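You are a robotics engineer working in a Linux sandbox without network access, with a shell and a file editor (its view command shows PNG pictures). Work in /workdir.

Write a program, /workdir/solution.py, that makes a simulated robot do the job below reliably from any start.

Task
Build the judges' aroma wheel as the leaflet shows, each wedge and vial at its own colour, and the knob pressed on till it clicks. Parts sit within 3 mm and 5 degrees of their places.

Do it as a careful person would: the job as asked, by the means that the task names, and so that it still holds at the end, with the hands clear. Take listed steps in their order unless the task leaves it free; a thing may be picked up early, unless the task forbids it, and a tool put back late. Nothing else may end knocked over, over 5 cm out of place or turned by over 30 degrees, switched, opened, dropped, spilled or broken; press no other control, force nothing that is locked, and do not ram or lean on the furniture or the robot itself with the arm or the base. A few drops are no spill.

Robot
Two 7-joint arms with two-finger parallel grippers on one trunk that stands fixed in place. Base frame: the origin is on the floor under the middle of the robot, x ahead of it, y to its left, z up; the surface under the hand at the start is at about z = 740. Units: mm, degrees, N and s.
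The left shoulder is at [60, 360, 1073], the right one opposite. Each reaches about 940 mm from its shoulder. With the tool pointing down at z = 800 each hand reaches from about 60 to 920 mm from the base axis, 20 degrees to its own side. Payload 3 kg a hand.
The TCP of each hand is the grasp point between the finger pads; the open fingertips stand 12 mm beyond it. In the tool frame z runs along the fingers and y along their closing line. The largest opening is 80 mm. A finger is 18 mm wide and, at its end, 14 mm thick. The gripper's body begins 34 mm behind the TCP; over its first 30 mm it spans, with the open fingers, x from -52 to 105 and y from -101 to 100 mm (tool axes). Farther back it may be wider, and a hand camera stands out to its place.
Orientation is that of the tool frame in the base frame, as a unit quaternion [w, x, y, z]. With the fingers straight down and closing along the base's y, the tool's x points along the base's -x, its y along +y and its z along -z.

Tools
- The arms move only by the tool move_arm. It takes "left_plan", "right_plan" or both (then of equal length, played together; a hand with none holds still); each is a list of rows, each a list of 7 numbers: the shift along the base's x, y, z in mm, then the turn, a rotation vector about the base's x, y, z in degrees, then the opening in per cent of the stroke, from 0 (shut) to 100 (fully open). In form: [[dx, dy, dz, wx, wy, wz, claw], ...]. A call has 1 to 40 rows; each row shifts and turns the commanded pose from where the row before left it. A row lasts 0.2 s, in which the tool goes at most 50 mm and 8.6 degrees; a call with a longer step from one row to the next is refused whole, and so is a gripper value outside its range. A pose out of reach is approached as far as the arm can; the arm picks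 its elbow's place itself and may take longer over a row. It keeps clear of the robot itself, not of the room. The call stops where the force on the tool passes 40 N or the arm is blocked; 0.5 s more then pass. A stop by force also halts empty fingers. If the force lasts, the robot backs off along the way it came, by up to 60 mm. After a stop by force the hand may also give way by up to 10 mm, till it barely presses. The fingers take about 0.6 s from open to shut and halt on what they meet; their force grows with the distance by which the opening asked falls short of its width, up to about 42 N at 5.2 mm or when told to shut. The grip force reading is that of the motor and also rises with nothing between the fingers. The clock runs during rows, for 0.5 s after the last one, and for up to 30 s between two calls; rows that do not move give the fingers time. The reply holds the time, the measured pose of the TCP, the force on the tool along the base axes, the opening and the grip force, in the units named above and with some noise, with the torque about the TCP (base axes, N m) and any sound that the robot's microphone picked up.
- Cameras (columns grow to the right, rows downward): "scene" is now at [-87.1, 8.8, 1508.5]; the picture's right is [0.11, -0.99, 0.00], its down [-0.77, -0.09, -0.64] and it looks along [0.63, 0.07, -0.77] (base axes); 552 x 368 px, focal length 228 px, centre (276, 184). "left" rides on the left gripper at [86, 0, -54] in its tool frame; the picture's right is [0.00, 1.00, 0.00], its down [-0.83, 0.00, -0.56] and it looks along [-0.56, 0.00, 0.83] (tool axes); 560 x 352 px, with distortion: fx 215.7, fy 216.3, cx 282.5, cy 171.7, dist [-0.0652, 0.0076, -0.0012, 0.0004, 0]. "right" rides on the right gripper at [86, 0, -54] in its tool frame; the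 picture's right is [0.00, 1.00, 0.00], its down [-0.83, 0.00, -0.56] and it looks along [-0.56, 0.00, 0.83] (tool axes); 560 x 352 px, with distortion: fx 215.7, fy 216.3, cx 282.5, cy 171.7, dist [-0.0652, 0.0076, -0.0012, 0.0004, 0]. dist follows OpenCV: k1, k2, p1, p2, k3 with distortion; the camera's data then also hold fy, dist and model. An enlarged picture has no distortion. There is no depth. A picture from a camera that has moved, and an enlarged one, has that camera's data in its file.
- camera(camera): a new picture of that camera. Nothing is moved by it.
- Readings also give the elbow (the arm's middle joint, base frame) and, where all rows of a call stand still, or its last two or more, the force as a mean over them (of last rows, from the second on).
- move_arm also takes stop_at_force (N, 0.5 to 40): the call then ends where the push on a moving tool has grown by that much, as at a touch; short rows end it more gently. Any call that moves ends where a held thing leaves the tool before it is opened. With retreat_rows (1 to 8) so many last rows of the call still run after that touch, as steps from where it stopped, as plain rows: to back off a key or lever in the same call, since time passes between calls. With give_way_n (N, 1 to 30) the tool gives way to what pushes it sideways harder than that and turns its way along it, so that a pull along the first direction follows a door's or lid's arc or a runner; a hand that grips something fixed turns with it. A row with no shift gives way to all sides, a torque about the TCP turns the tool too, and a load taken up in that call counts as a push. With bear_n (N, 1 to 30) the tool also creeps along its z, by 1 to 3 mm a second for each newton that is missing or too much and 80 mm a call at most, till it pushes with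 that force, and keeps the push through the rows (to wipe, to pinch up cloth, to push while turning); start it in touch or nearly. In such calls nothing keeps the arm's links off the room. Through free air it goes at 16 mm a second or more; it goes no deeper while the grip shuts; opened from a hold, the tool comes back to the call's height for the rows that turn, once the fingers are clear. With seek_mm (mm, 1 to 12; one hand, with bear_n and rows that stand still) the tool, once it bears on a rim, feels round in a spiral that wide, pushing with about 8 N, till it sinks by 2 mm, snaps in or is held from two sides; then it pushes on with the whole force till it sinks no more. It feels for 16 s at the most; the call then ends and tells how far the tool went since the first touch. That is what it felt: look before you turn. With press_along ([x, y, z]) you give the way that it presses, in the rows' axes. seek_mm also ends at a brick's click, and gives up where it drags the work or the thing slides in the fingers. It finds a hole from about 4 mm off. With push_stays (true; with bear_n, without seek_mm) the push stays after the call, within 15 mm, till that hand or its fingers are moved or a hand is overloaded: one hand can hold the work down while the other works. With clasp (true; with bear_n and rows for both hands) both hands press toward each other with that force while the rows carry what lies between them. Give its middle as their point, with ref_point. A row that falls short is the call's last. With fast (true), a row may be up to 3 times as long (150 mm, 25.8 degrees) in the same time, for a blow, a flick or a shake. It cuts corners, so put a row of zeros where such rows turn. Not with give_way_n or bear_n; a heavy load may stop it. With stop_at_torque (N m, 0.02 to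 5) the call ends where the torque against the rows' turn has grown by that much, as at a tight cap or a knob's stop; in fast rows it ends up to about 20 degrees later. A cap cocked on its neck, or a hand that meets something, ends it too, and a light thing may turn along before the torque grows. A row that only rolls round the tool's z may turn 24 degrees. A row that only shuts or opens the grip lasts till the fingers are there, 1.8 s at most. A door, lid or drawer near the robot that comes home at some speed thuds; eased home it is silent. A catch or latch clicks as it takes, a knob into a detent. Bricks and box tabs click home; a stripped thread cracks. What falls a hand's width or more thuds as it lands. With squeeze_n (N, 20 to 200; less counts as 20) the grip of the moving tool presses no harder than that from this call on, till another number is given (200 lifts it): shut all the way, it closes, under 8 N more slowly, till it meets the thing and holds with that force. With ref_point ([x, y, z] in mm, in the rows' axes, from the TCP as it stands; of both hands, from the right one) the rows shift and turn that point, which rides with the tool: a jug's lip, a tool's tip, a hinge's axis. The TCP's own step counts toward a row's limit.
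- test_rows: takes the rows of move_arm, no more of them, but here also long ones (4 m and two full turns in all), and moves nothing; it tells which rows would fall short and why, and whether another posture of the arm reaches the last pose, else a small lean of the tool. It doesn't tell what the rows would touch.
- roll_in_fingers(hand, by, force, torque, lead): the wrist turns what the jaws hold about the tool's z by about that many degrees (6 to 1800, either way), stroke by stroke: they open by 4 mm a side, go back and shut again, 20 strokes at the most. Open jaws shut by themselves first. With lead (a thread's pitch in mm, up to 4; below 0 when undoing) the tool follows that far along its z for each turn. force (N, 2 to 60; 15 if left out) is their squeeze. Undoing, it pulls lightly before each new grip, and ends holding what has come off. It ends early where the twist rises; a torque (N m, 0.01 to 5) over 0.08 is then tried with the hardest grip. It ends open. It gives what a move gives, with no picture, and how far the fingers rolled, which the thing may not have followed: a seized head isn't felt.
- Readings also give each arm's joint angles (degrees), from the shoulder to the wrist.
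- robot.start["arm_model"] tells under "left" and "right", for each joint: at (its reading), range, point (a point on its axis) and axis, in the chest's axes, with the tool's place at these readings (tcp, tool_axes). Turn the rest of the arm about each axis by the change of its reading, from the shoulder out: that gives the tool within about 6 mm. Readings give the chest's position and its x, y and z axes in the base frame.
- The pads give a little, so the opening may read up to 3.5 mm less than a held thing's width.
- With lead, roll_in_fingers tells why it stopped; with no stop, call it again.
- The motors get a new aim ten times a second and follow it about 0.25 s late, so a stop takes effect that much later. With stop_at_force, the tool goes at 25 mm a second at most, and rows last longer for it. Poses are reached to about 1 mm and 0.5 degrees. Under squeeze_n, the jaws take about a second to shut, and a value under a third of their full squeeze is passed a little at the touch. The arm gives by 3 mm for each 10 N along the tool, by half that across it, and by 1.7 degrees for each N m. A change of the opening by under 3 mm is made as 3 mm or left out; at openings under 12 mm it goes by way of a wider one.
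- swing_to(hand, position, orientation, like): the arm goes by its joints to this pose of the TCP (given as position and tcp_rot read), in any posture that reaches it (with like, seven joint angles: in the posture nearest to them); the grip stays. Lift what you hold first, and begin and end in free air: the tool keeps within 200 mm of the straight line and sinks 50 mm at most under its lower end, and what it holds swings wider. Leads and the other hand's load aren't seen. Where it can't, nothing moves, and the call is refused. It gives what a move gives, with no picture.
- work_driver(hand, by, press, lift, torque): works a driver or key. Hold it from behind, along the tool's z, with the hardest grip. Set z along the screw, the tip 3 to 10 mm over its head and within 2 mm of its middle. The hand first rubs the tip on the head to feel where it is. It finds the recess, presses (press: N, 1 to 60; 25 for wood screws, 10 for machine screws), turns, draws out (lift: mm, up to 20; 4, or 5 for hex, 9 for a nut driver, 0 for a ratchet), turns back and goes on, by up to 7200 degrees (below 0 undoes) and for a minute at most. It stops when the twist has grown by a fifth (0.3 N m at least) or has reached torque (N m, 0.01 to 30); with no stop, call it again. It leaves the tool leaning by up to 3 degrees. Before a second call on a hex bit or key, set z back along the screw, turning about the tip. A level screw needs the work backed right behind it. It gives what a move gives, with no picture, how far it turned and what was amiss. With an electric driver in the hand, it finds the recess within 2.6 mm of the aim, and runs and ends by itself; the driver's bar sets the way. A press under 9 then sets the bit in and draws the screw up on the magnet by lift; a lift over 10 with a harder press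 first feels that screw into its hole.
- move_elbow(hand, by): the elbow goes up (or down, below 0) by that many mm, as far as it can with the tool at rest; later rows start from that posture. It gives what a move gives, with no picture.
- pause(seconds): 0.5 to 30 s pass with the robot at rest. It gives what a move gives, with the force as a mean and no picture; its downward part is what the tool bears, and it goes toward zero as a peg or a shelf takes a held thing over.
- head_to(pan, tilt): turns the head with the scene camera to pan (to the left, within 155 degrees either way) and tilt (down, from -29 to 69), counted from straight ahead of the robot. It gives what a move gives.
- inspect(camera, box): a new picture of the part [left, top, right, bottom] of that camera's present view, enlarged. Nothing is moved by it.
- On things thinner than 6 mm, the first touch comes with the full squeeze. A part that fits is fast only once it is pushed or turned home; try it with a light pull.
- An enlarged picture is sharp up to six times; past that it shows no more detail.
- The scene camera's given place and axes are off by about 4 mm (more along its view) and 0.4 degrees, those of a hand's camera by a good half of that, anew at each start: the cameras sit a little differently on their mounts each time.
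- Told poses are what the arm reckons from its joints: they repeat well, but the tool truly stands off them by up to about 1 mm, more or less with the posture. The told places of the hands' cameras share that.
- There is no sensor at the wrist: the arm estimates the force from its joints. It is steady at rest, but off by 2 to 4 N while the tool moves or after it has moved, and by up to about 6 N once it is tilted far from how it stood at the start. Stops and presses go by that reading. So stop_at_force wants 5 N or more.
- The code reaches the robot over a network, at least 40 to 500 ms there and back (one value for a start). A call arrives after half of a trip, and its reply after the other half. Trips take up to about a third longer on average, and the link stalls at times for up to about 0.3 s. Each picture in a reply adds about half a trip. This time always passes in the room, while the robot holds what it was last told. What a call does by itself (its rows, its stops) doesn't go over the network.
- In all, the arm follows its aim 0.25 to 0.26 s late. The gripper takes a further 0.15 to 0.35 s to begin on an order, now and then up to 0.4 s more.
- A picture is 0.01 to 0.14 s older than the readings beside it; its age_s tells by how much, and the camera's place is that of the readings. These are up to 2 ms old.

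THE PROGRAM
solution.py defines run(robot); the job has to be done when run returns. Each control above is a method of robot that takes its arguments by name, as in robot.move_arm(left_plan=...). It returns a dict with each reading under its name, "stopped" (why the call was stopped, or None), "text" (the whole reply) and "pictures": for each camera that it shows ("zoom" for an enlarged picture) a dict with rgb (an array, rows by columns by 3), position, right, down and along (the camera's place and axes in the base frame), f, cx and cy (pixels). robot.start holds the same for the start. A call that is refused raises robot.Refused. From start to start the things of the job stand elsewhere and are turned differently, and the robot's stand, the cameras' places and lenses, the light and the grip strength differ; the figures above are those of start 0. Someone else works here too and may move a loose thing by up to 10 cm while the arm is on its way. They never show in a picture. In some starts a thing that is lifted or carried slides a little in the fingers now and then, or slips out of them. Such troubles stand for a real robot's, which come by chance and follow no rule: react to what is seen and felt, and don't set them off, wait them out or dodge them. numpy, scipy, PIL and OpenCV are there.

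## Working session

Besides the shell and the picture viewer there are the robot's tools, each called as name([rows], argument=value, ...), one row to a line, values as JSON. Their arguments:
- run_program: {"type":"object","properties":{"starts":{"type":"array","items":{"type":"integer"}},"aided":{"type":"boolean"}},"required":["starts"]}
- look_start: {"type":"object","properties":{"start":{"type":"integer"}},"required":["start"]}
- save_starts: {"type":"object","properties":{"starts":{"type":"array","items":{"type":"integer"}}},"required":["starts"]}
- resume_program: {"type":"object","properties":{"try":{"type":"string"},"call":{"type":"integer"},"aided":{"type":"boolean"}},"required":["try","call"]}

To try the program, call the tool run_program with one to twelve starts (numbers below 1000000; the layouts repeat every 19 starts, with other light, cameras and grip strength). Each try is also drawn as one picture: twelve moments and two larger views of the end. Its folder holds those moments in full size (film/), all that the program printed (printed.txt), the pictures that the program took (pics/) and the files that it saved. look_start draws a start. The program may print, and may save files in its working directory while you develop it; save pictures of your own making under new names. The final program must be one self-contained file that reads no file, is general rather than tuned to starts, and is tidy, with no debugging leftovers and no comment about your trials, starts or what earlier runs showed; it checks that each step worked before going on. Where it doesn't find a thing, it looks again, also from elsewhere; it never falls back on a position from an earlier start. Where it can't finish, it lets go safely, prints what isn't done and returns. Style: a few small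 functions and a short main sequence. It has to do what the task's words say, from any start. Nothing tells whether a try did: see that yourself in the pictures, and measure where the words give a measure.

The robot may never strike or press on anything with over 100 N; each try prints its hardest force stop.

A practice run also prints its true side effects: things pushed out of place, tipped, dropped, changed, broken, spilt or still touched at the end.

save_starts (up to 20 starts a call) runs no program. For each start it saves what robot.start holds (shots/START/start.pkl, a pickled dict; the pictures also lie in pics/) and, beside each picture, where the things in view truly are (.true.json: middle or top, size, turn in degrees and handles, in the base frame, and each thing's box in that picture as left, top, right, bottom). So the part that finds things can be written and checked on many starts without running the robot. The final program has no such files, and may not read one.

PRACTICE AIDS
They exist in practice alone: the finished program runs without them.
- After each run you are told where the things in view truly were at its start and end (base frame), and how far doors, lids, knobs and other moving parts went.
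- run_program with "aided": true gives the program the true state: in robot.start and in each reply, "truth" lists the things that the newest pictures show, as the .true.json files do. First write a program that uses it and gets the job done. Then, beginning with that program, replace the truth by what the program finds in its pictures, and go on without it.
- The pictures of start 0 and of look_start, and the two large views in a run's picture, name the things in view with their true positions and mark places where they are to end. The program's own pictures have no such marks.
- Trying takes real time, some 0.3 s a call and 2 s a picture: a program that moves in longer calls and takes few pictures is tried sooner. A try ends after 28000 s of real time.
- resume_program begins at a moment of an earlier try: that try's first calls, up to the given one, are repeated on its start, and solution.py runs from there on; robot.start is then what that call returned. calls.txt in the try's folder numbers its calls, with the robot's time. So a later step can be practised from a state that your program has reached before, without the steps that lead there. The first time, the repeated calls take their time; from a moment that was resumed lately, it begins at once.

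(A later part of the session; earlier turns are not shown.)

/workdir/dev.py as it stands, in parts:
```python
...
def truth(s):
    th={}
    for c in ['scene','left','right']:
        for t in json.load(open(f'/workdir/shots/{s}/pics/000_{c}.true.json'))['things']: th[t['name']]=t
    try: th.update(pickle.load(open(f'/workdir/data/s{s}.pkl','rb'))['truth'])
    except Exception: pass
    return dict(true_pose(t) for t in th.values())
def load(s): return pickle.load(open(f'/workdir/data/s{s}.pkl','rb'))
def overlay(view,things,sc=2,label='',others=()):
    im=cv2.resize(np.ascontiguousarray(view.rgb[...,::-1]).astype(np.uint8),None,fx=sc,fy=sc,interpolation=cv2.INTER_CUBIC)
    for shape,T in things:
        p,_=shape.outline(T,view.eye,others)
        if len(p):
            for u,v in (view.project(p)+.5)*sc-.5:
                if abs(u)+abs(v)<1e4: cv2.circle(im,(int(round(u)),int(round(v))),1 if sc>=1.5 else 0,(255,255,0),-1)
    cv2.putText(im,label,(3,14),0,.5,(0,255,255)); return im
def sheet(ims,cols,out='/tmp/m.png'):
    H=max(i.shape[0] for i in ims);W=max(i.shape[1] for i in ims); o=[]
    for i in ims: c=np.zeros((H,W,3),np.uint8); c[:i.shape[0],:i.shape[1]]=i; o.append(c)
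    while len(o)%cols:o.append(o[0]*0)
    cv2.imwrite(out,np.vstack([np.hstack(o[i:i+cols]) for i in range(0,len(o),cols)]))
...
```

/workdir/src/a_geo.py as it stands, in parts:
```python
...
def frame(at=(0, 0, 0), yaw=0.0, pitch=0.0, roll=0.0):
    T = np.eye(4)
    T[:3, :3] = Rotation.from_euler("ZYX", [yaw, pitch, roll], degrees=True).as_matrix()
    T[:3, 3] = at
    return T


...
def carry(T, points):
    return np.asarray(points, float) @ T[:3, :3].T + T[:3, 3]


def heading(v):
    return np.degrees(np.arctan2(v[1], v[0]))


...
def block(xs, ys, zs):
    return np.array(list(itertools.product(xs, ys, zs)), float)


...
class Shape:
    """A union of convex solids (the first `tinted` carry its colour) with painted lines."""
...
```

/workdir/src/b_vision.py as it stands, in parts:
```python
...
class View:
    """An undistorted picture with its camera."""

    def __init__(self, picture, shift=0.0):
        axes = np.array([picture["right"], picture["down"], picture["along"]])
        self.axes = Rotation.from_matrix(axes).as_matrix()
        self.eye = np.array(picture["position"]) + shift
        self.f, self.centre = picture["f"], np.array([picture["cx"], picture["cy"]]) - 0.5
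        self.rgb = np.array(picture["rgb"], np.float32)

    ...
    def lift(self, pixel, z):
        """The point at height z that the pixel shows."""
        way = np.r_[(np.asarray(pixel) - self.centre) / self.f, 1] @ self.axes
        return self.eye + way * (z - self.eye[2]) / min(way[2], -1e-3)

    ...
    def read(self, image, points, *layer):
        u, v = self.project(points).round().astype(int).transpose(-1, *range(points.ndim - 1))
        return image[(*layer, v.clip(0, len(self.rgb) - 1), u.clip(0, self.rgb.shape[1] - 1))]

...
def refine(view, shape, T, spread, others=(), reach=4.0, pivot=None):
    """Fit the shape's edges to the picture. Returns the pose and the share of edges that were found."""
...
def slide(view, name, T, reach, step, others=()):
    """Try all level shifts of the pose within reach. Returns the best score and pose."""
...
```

View /tmp/m.png

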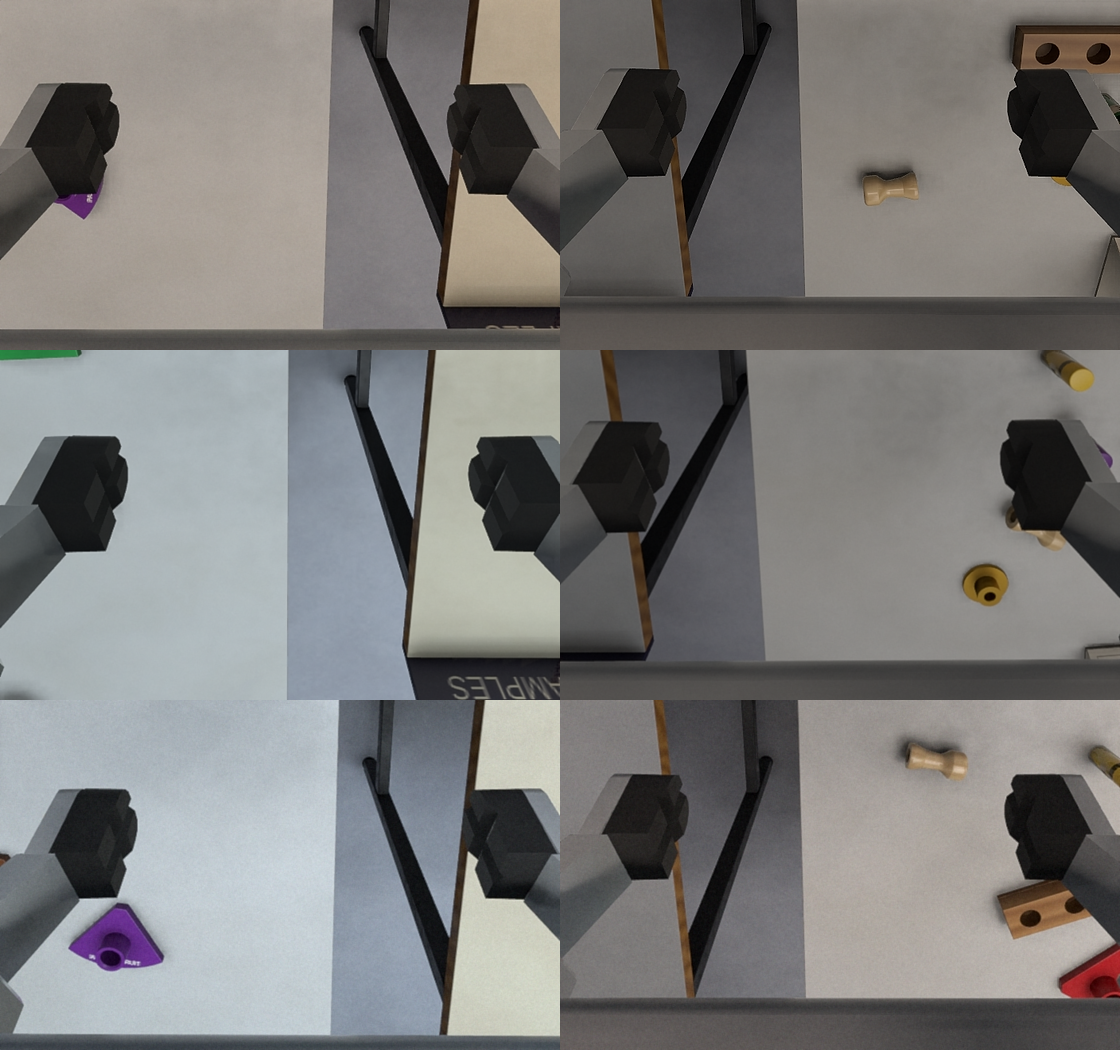

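View /tmp/n.png

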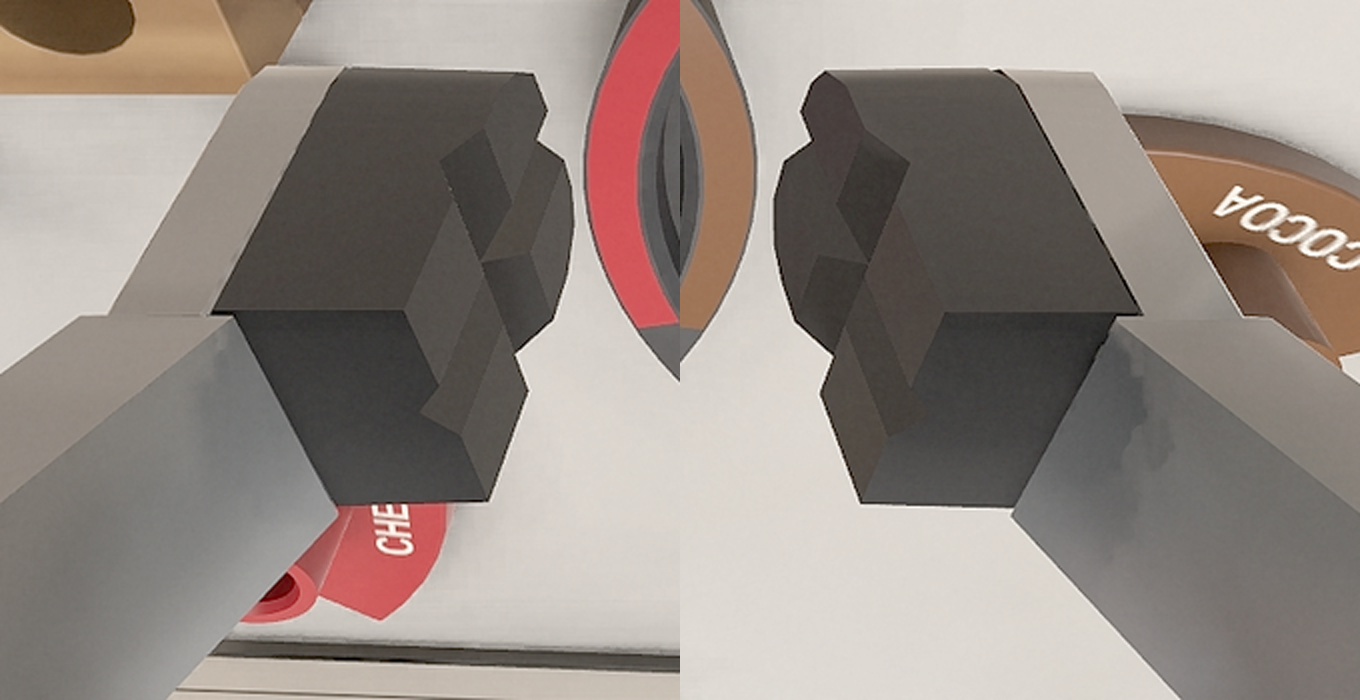

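```bash
cd /workdir && cat > t5.py <<'E'
from dev import *
log=pickle.load(open('runs/009_start0/log.pkl','rb'))
A=np.array([(532,73),(547,111),(538,141),(563,160),(574,222),(553,320),(515,356),(527,390),(488,501),(335,504),(404,310),(213,312),(345,67),(268,66),(110,316),(78,317),(0,380),(163,700),(338,513)],float)
B=np.array([(829,71),(801,112),(811,141),(785,160),(773,222),(793,321),(833,357),(821,394),(861,503),(1017,507),(946,312),(1141,315),(1000,69),(1095,74),(1238,316),(1273,319),(1360,390),(1180,700),(1012,516)],float)
A=(A+.5)/2-.5+[60,0]; B=(B-[680,0]+.5)/2-.5+[170,0]
for corr in (0,1,-1):
  print('corr',corr)
  out=[]
  for k,P in (('fingersA',A),('fingersB',B)):
    v=View(log[k]['pic']); T=np.eye(4); T[:3,:3]=Rotation.from_quat(log[k]['q']).as_matrix(); T[:3,3]=log[k]['p']
    eye=v.eye+corr*np.array([-0.66,1.07,-1.65])@v.axes; axes=(v.axes.T@Rotation.from_rotvec(corr*np.array([-.2,.21,-.34]),degrees=True).as_matrix()).T
    ways=np.c_[(P-v.centre)/v.f,np.ones(len(P))]@axes@T[:3,:3]; e=carry(np.linalg.inv(T),eye); out.append((e,ways))
  print(e)
  (e,wa),(_,wb)=out
  for i,(a,b) in enumerate(zip(wa,wb)):
    pa=e+a*(-40-e[1])/a[1]; pb=e+b*(40-e[1])/b[1]; qa=e+a*(8.7-e[0])/a[0]; qb=e+b*(8.7-e[0])/b[0]
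    if corr==1 or i in(0,8,10): print(i+1,pa,pb,'| x=8.7',qa,qb)
E
python t5.py
```

```text
corr 0
[ 85.89   0.79 -54.47]
1 [  4.78 -40.    16.07] [10.39 40.   11.13] | x=8.7 [  8.7  -38.03  12.67] [ 8.7  40.88 12.6 ]
9 [ -9.99 -40.    -1.61] [-5.36 40.   -4.41] | x=8.7 [  8.7  -32.05 -11.92] [  8.7   33.96 -12.12]
11 [  7.75 -40.    -1.67] [11.55 40.   -4.51] | x=8.7 [  8.7  -39.5   -2.31] [ 8.7 41.5 -2.6]
corr 1
[ 85.93   0.13 -56.44]
1 [  4.53 -40.    13.61] [10.18 40.    9.17] | x=8.7 [  8.7  -37.94  10.02] [ 8.7  40.78 10.45]
2 [  0.77 -40.    13.91] [ 5.17 40.   10.48] | x=8.7 [  8.7  -36.27   7.36] [ 8.7  38.26  7.55]
3 [  0.42 -40.    11.97] [ 4.97 40.    8.59] | x=8.7 [  8.7  -36.11   5.34] [ 8.7  38.16  5.6 ]
4 [ -3.86 -40.    13.96] [ 0.94 40.   10.45] | x=8.7 [  8.7  -34.39   4.11] [ 8.7  36.36  4.34]
5 [ -8.68 -40.    13.  ] [-3.65 40.    9.54] | x=8.7 [  8.7  -32.63   0.24] [ 8.7  34.5   0.45]
6 [-10.67 -40.     7.44] [-5.74 40.    4.34] | x=8.7 [  8.7  -31.95  -5.37] [ 8.7  33.72 -5.23]
7 [ -7.13 -40.     2.79] [-2.29 40.   -0.14] | x=8.7 [  8.7  -33.17  -7.29] [ 8.7  35.03 -7.16]
8 [-10.44 -40.     2.71] [-5.47 40.   -0.37] | x=8.7 [  8.7  -32.03  -9.04] [ 8.7  33.82 -9.06]
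9 [-10.4  -40.    -3.94] [-5.32 40.   -6.63] | x=8.7 [  8.7  -32.04 -14.34] [  8.7   33.87 -14.28]
10 [  6.32 -40.   -13.2 ] [ 10.22  40.   -15.28] | x=8.7 [  8.7  -38.8  -14.49] [  8.7   40.8  -14.45]
11 [  7.58 -40.    -4.09] [11.39 40.   -6.53] | x=8.7 [  8.7  -39.43  -4.84] [ 8.7  41.44 -4.73]
12 [ 22.5  -40.   -14.16] [ 25.41  40.   -16.03] | x=8.7 [  8.7  -48.73  -4.97] [ 8.7  51.01 -4.87]
13 [ 22.31 -40.    -1.37] [24.83 40.   -3.38] | x=8.7 [  8.7  -48.58  10.41] [ 8.7  50.52 10.62]
14 [ 27.53 -40.    -5.84] [30.57 40.   -8.61] | x=8.7 [  8.7  -52.94  10.47] [ 8.7  55.75 10.28]
15 [ 28.3 -40.  -18.2] [ 30.59  40.   -19.52] | x=8.7 [  8.7  -53.65  -5.2 ] [ 8.7  55.77 -4.91]
16 [ 29.89 -40.   -19.3 ] [ 32.18  40.   -20.69] | x=8.7 [  8.7  -55.18  -5.26] [ 8.7  57.42 -5.07]
17 [ 31.75 -40.   -22.86] [ 34.07  40.   -24.46] | x=8.7 [  8.7  -57.08  -8.57] [ 8.7  59.51 -8.81]
18 [ 13.11 -40.   -24.52] [ 15.88  40.   -25.6 ] | x=8.7 [  8.7  -42.43 -22.58] [  8.7   44.09 -22.44]
19 [  5.7  -40.   -13.28] [  9.48  40.   -15.28] | x=8.7 [  8.7  -38.5  -14.89] [  8.7   40.41 -14.86]
corr -1
[ 85.85   1.46 -52.51]
1 [  5.04 -40.    18.54] [10.62 40.   13.08] | x=8.7 [  8.7  -38.12  15.32] [ 8.7  40.98 14.75]
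9 [ -9.59 -40.     0.72] [-5.39 40.   -2.19] | x=8.7 [  8.7  -32.06  -9.48] [ 8.7  34.05 -9.96]
11 [  7.93 -40.     0.76] [11.73 40.   -2.51] | x=8.7 [  8.7  -39.59   0.23] [ 8.7  41.57 -0.47]
```

```bash
cd /workdir && cat > t6.py <<'E'
from dev import *
PAD=np.array([(6.55,53,11.4),(6.55,40,11.4),(2.2,40,12.2),(-2.3,40,12.2),(-7,40,11.3),(-9,40,5.9),(-8.7,40,-5.3),(-8.7,49,-5.3)])
PADS=Shape([block((-20,20),(-100,100),(-34,-60))],[PAD,PAD*[1,-1,1]],drawn=0,step=0.7)
R=[];ims=[]
for s in range(19):
  if s==13: continue
  d=load(s)
  for k in 'LR':
    e=d['fingers'+k]; v=View(e['pic']); T=np.eye(4); T[:3,:3]=Rotation.from_quat(e[k][1]).as_matrix(); T[:3,3]=e[k][0]
    A,q=refine(v,PADS,T,(2,2,2,.3,.3,.3),reach=3,pivot=frame(v.eye))
    C=np.linalg.inv(T)@A; R.append(np.r_[C[:3,3],Rotation.from_matrix(C[:3,:3]).as_rotvec(degrees=True),q,carry(np.linalg.inv(T),v.eye)]); print(s,k,R[-1])
    ims.append(overlay(v,[(PADS,A)],1.5))
R=np.array(R); print(R.mean(0),R.std(0))
sheet([ims[i] for i in np.argsort(R[:,6])[:4]],2)
E
python t6.py
```

```text
0 L [ -0.    -1.42  -1.45  -0.13  -0.06   0.17   0.93  86.14  -1.2  -54.82]
0 R [  0.92   1.08   2.2   -0.06   0.08  -0.01   0.97  85.95   1.15 -54.45]
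1 L [  0.25   0.34  -0.66  -0.29  -0.02   0.18   0.92  85.06   0.81 -55.61]
1 R [ -0.5   -2.25  -2.71  -0.    -0.11   0.13   0.93  84.26   0.18 -55.1 ]
2 L [  1.24  -1.27  -3.11  -0.22  -0.08   0.21   0.92  84.3   -0.68 -55.51]
2 R [ -2.54  -1.43   1.03   0.03  -0.03   0.07   0.95  86.18  -1.4  -54.02]
3 L [  1.2    3.49  -5.07  -0.19  -0.15  -0.06   0.91  84.77   0.35 -55.4 ]
3 R [  2.72  -4.13  -0.5    0.25   0.03   0.05   0.9   85.84  -1.69 -54.75]
4 L [  1.89  -1.14   6.04  -0.22   0.23   0.22   0.95  87.78  -0.95 -54.2 ]
4 R [  1.     0.39  -0.1   -0.09   0.01   0.04   0.95  84.7    2.44 -54.79]
5 L [ -2.65   1.71   3.12  -0.09   0.04  -0.02   0.96  85.16   1.22 -55.08]
5 R [ -3.11  -0.22  -0.2    0.1   -0.08  -0.06   0.95  84.01   0.04 -55.3 ]
6 L [ -2.53   0.3    1.8    0.11   0.    -0.1    0.95  86.13   0.36 -54.51]
6 R [ -0.17  -3.26  -1.61   0.05  -0.07   0.13   0.94  84.3    0.6  -55.16]
7 L [ -1.6    2.61  -2.3   -0.15  -0.12  -0.05   0.93  86.22  -0.85 -55.65]
7 R [ -2.33   1.43   2.38   0.01   0.02  -0.09   0.96  84.5    1.39 -55.36]
8 L [ -2.28   1.91  -0.52  -0.02  -0.08  -0.09   0.96  85.14   0.55 -54.53]
8 R [ -2.3   -1.47   1.57   0.11  -0.01  -0.02   0.98  84.01  -0.17 -54.94]
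9 L [  2.    -0.81  -3.36   0.02  -0.08   0.02   0.9   86.58  -0.51 -54.57]
9 R [ -2.02   1.13  -2.56  -0.06  -0.13  -0.02   0.92  84.91   1.11 -54.96]
10 L [  0.09  -0.22  -2.27  -0.13  -0.09   0.1    0.93  86.73  -0.5  -55.12]
10 R [ -1.7    1.63   4.61  -0.09   0.11  -0.04   0.94  85.27   1.69 -54.23]
11 L [ -3.12   1.57  -0.25  -0.07  -0.09  -0.03   0.96  84.83  -0.38 -55.62]
11 R [ -1.04  -0.56  -0.77   0.1   -0.06  -0.03   0.95  85.61  -0.68 -54.41]
12 L [ -0.17   1.44  -2.06   0.15  -0.08  -0.16   0.92  86.43   1.29 -54.99]
12 R [ -1.75   0.91  -2.43  -0.01  -0.12  -0.01   0.94  82.73   0.97 -54.66]
14 L [ -0.19  -0.31  -1.14  -0.02  -0.06   0.03   0.93  86.27  -1.14 -54.44]
14 R [  0.84   3.09  -1.23  -0.01  -0.04  -0.17   0.94  86.56   1.45 -53.93]
15 L [ -3.2    0.41  -1.91  -0.08  -0.14   0.02   0.95  84.63   0.13 -55.42]
15 R [  0.51   0.07  -1.62   0.01  -0.05  -0.01   0.93  84.51  -0.77 -54.91]
16 L [  2.34  -2.16  -1.5    0.04  -0.     0.07   0.92  84.74  -2.34 -56.01]
16 R [ -1.24   3.13   1.75   0.07   0.02  -0.22   0.98  85.83   0.91 -53.98]
17 L [ -0.16   0.85  -0.36  -0.03  -0.03  -0.02   0.93  84.94   0.14 -55.45]
17 R [ -2.35  -0.68   5.7    0.11   0.13  -0.05   0.97  85.15  -1.05 -54.49]
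18 L [ -1.68   0.43  -0.72  -0.    -0.07  -0.     0.93  84.86   0.65 -54.95]
18 R [ -2.81   0.21   3.9    0.01   0.06  -0.02   0.96  84.09  -0.18 -55.04]
[ -0.73   0.19  -0.18  -0.02  -0.03   0.01   0.94  85.25   0.08 -54.9 ] [1.7  1.71 2.55 0.11 0.08 0.1  0.02 0.99 1.06 0.51]
```

View /tmp/m.png

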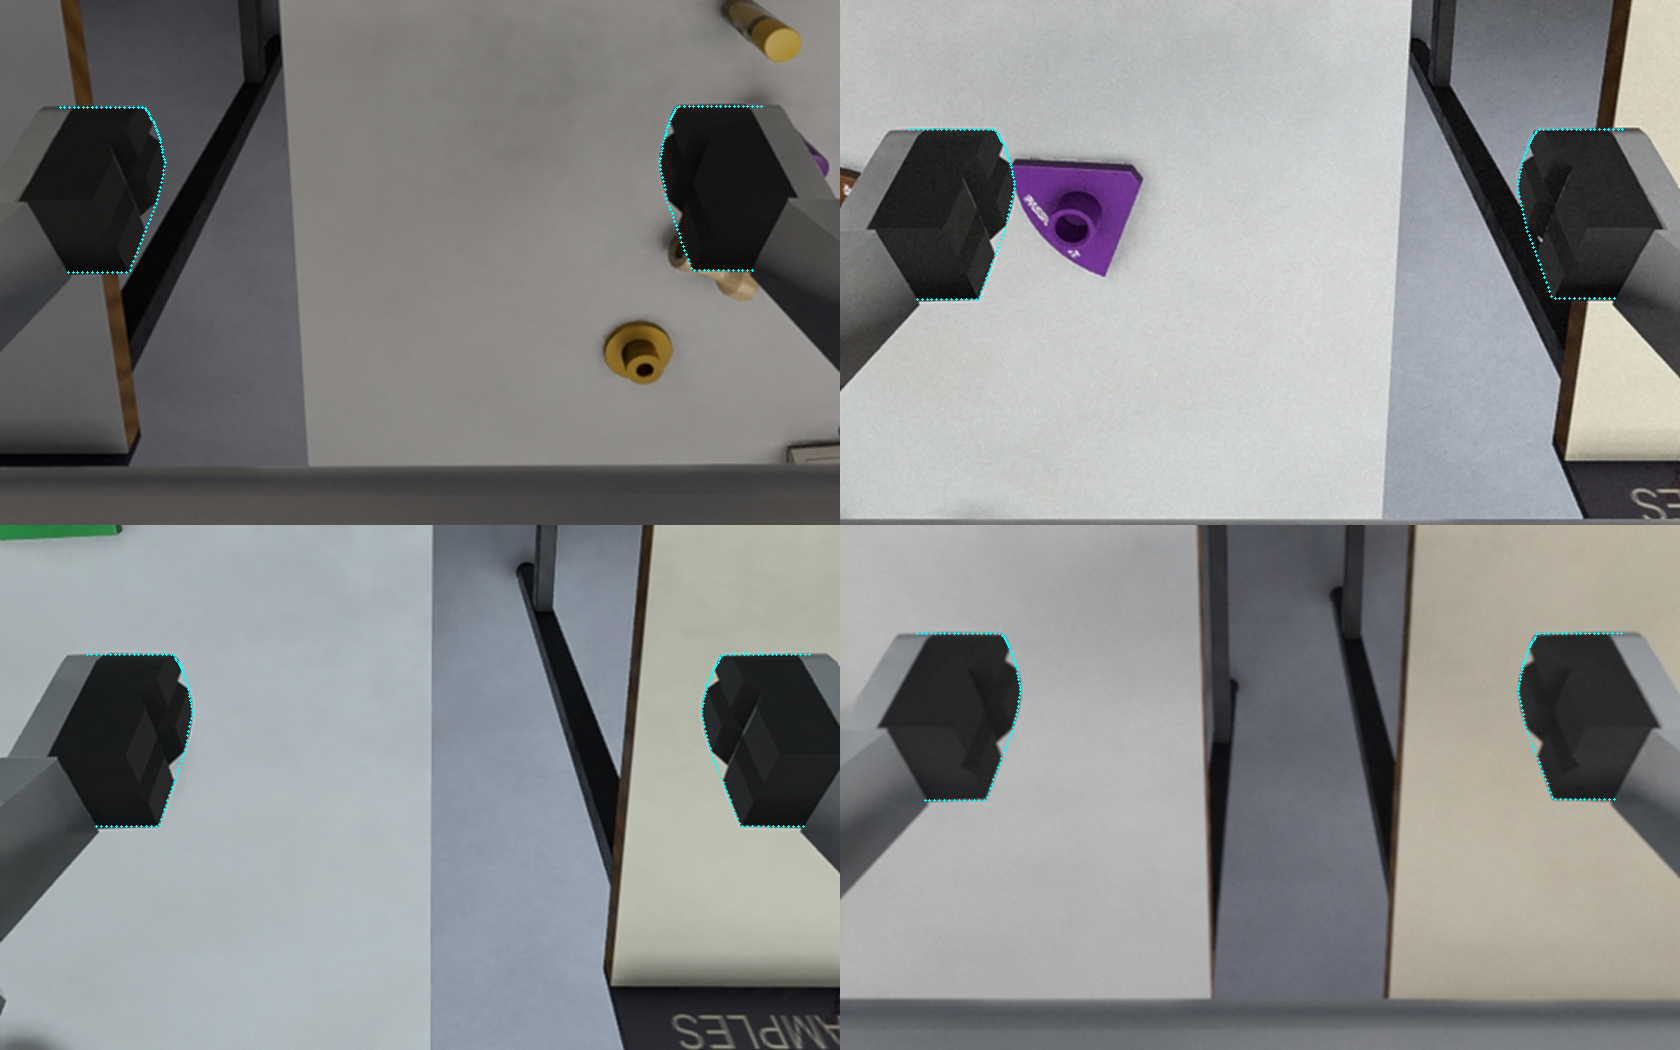

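```bash
cd /workdir && python - <<'E'
import re
s=open('src/b_vision.py').read()
s=s.replace('''    def __init__(self, picture, shift=0.0):
        axes = np.array([picture["right"], picture["down"], picture["along"]])
        self.axes = Rotation.from_matrix(axes).as_matrix()
        self.eye = np.array(picture["position"]) + shift
''','''    def __init__(self, picture, fix=np.eye(4)):
        axes = np.array([picture["right"], picture["down"], picture["along"]])
        self.axes = Rotation.from_matrix(axes).as_matrix() @ fix[:3, :3].T
        self.eye = carry(fix, picture["position"])
''')
open('src/b_vision.py','w').write(s)
E
cat > t6.py <<'E'
from dev import *
PAD=np.array([(6.55,53,11.4),(6.55,40,11.4),(2.2,40,12.2),(-2.3,40,12.2),(-7,40,11.3),(-9,40,5.9),(-8.7,40,-5.3),(-8.7,49,-5.3)])
PADS=Shape([block((-20,20),(-100,100),(-34,-60))],[PAD,PAD*[1,-1,1]],drawn=0,step=0.7)
R=[];ims=[]
def pose(e): T=np.eye(4); T[:3,:3]=Rotation.from_quat(e[1]).as_matrix(); T[:3,3]=e[0]; return T
for s in range(19):
  if s==13: continue
  d=load(s); tr=truth(s)
  e=d['fingersR']; v=View(e['pic']); T=pose(e['R'])
  A,q=refine(v,PADS,T,(2,2,2,.3,.3,.3),reach=3,pivot=frame(v.eye))
  C=np.linalg.inv(T)@A
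  e=d['over']; T=pose(e['R']); out=[]
  for fix in (np.eye(4),T@np.linalg.inv(C)@np.linalg.inv(T)):
    v=View(e['pic'],fix); _,B=slide(v,'base',tr['base'],6,1); B,q=refine(v,SHAPES['base'],B,(5,5,5,1,1,3),reach=3)
    out+=[*(B-tr['base'])[:3,3],*Rotation.from_matrix(B[:3,:3]@tr['base'][:3,:3].T).as_rotvec(degrees=True),q]
  R.append(out); print(s,np.array(out),T[:3,0],T[:3,3]-tr['base'][:3,3])
R=np.array(R); print(R.mean(0),R.std(0),sep='\n')
E
python t6.py
```

```text
0 [-1.95  2.02 -1.73  0.05  0.08 -0.08  1.    0.21  0.7  -0.7   0.03  0.01 -0.05  1.  ] [-0.91 -0.    0.42] [  29.4 -330.5  349.6]
1 [ 1.59 -0.59  1.42  0.24 -0.01  0.14  1.   -1.39  1.76 -0.17  0.28  0.06  0.26  1.  ] [-0.91  0.01  0.42] [  19.7 -336.3  348.8]
2 [ 3.43 -1.31 -2.33  0.06  0.07  0.1   0.99  1.35  1.06 -1.08  0.11 -0.07  0.04  0.99] [-0.91  0.    0.42] [  30.  -329.6  349.2]
3 [-2.75 -3.33 -0.42  0.16 -0.05  0.43  0.99  0.02  2.16 -0.59  0.27 -0.07  0.37  0.98] [-0.91  0.01  0.42] [  29.7 -331.2  350.4]
4 [-0.47  1.98  0.6   0.24 -0.   -0.01  0.99 -0.05  1.07 -0.02  0.21  0.03  0.08  1.  ] [-0.91 -0.    0.42] [  31.  -329.6  349.9]
5 [ 3.39 -1.47 -2.15  0.13  0.11  0.26  0.99  0.79 -0.38 -1.35  0.14  0.08  0.07  0.99] [-0.9   0.    0.43] [  30.6 -329.5  350.1]
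6 [ 1.05 -1.66  1.5   0.21  0.03  0.09  1.   -0.83  2.14  0.87  0.27  0.1   0.18  1.  ] [-0.91  0.    0.41] [ -32.3 -357.   347.8]
7 [-0.08  1.88 -2.82  0.2   0.16  0.19  1.   -0.32  0.87 -0.73  0.2   0.05  0.04  1.  ] [-0.91  0.01  0.42] [  19.3 -339.4  348.9]
8 [ 0.67 -1.62 -2.36  0.08  0.13  0.15  1.   -0.24  0.94 -0.27  0.18  0.04  0.    1.  ] [-0.9   0.    0.43] [  30.5 -329.1  349.4]
9 [ 2.82  3.21  0.86  0.23 -0.09  0.3   0.99 -1.01  1.59 -0.62  0.19  0.02  0.29  1.  ] [-0.9   0.    0.43] [  30.7 -329.7  349.6]
10 [ 0.54  2.86 -4.12  0.06  0.13 -0.18  1.    1.78  1.32 -0.78  0.12 -0.01 -0.24  1.  ] [-0.9   0.01  0.43] [  30.1 -330.2  349.5]
11 [ 0.03 -1.18 -0.66  0.09  0.11 -0.    1.   -1.16 -0.09 -0.49  0.11  0.13 -0.09  1.  ] [-0.91  0.    0.42] [  30.4 -330.   349.9]
12 [ 2.81  0.52  0.36  0.1   0.03 -0.11  0.99 -0.5  -0.59 -0.9   0.07  0.12 -0.14  0.99] [-0.91  0.    0.42] [  31.1 -329.8  349.1]
14 [-0.5   4.55  0.62  0.24 -0.05  0.3   1.    0.32  0.89 -0.97  0.17  0.    0.17  1.  ] [-0.91  0.    0.42] [  29.2 -330.8  349.4]
15 [ 0.18  0.97  0.23  0.08 -0.01  0.01  1.   -0.35  0.75 -1.1   0.07  0.05 -0.    1.  ] [-0.9   0.    0.43] [  29.5 -330.5  350.8]
16 [-0.28  3.57 -1.89  0.13 -0.07  0.11  1.    0.83  0.58 -0.19  0.13 -0.1  -0.12  1.  ] [-0.91  0.01  0.42] [  30.7 -329.4  350. ]
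17 [-1.17  0.36 -4.34  0.17  0.01  0.32  1.    0.63  2.32  0.93  0.32 -0.19  0.18  0.99] [-0.9   0.    0.43] [  30.4 -330.   348.5]
18 [ 2.44  0.39 -4.82  0.13  0.01 -0.06  1.    2.14  0.68 -0.87  0.17 -0.09 -0.09  1.  ] [-0.91  0.    0.42] [  20.  -335.7  349.2]
[ 0.65  0.62 -1.23  0.14  0.03  0.11  1.    0.12  0.99 -0.5   0.17  0.01  0.05  1.  ]
[1.75 2.11 1.95 0.07 0.07 0.16 0.   0.96 0.8  0.6  0.08 0.08 0.16 0.  ]
```

```bash
cd /workdir && time python t2.py 0 6 9 | cut -c1-330; grep -n "box" runs/008*/../008_start0/calls.txt 2>/dev/null | head -8; ls runs | head -40
```

```text
0 base 0.93 0.97 [ 7.72 -4.76] 179.8 leaf 0.67 [-6.47  2.46] -3.0 | pw51/4 rw47/0 yw60/7 gw9/3(BAD 36,135) bw58/4 rr65/0 hh36/4 kk40/0 pv57/6 rv10/10(BAD 240,0) yv61/13 gv53/5 bv56/13 6s
6 base 0.96 0.99 [ 0.54 -0.63] -180.0 leaf 0.55 | pw53/5 rw44/0 yw53/9 gw57/7 bw55/7 rr70/0 hh18/0 kk13/9(BAD 115,33) pv58/9 rv16/0(BAD 43,0) yv53/13 gv61/12 bv57/7(BAD 62,90) 6s
9 base 0.96 0.56 [-5.57 -1.78] -179.9 leaf 0.78 | pw39/2(BAD 11,3) rw36/0 yw48/5 gw48/5 bw40/2 rr54/0 hh53/0 kk12/0(BAD 35,88) pv43/9 rv47/7 yv56/12 gv57/11 bv60/11 6s
002_start1
003_start1
004_start1
005_start0
006_start0
007_start0
007_start1
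007_start2
007_start3
007_start4
007_start5
007_start6
007_start7
007_start8
007_start9
008_start10
008_start11
008_start12
008_start13
008_start14
008_start15
008_start16
008_start17
008_start18
009_start0
real	0m18.645s
user	0m18.285s
sys	0m0.584s
```

View /tmp/m.png

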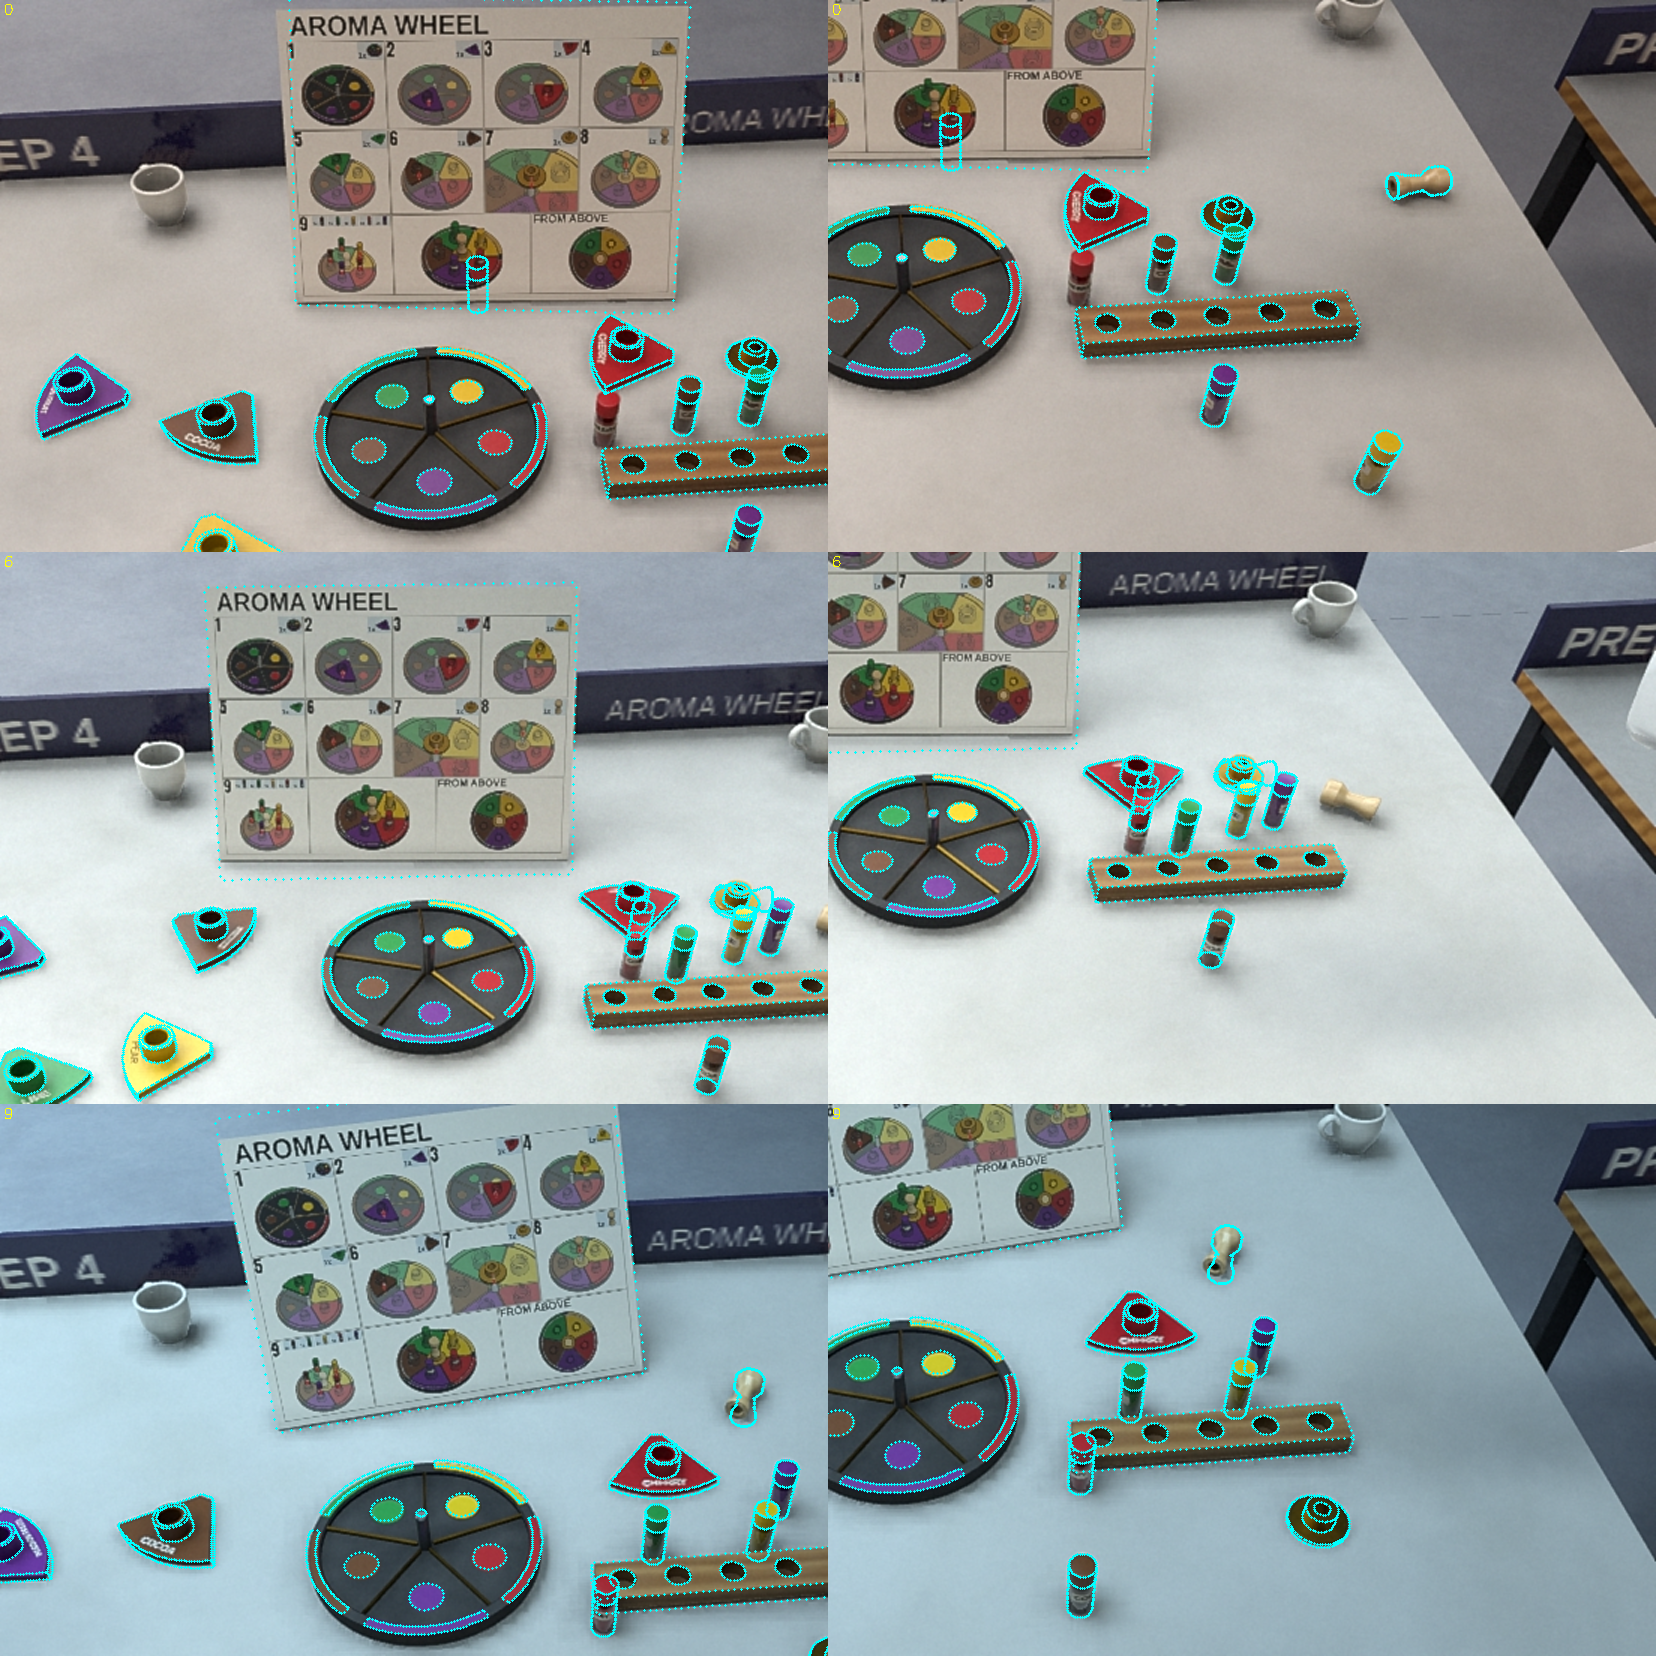

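```bash
cd /workdir && cat > t7.py <<'E'
from dev import *
for s,pts in ((0,[(298,303),(673,301),(276,8),(689,8)]),(9,[(281,326),(642,267),(219,30)]),(6,[(221,309),(572,309),(207,39),(574,39)])):
    d=load(s); tr=truth(s); v=View(d['mid']['pic']); _,B=slide(v,'base',tr['base'],16,1.5); B,q=refine(v,SHAPES['base'],B,ON_TABLE,reach=2)
    v=View(d['mid']['pic'],frame((tr['base']-B)[:3,3]))
    P=(np.array(pts)+.5)/1.5-.5
    a,b=v.lift(P[0],742),v.lift(P[1],742); L=frame((a+b)/2*[1,1,0]+[0,0,740],heading(a-b)-90); w=np.linalg.norm(a-b)/2
    print(s,'w',w,L[:3,3],heading(L[:,0]),tr['leaflet'][:3,3] if 'leaflet' in tr else None)
    e=carry(np.linalg.inv(L),v.eye)
    for p,sg in zip(P[2:],(1,-1)):
        q=carry(np.linalg.inv(L),v.lift(p,740)); print(e+(q-e)*(sg*w-e[1])/(q[1]-e[1]),e+(q-e)*(263-e[2])/(q[2]-e[2]))
    print([ (k,d[k]['pic']['f'],d[k]['pic']['cx'],d[k]['pic']['cy']) for k in ('full','left','mid','right')])
E
python t7.py; cat runs/008_start10/calls.txt | cut -c1-200 | head -20
```

```text
0 w 209.42270581301165 [811.99 -69.67 740.  ] -4.44087027894328 [809.23 -68.3  740.  ]
[134.23 209.42 274.95] [159.27 214.52 263.  ]
[ 142.55 -209.42  269.34] [ 155.79 -212.03  263.  ]
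[('full', 227.5, 276.0, 184.0), ('left', 709.5, 558.2, 184.0), ('mid', 703.6, 330.1, 296.9), ('right', 709.5, 93.6, 202.7)]
9 w 205.49731208330994 [835.83   1.92 740.  ] 9.33823398034636 None
[142.83 205.5  267.69] [152.58 206.09 263.  ]
[('full', 248.9, 276.0, 184.0), ('left', 704.7, 593.0, 181.2), ('mid', 704.7, 362.3, 294.4), ('right', 708.3, 128.0, 199.6)]
6 w 212.1740320077201 [974.16 -83.14 740.  ] -4.905476623856472 None
[151.21 212.17 259.39] [142.67 210.58 263.  ]
[ 226.36 -212.17  227.63] [ 142.66 -199.29  263.  ]
[('full', 286.6, 276.0, 184.0), ('left', 707.8, 474.8, 256.9), ('mid', 707.8, 272.3, 355.7), ('right', 706.2, 56.7, 271.5)]
1 3.6 s move_arm
2 6.1 s move_arm
3 7.3 s head_to
4 7.5 s camera
5 7.9 s inspect
6 8.2 s inspect
7 8.5 s inspect
8 8.8 s inspect
9 9.1 s inspect
10 12.1 s move_arm
11 12.3 s camera
12 12.6 s inspect
```

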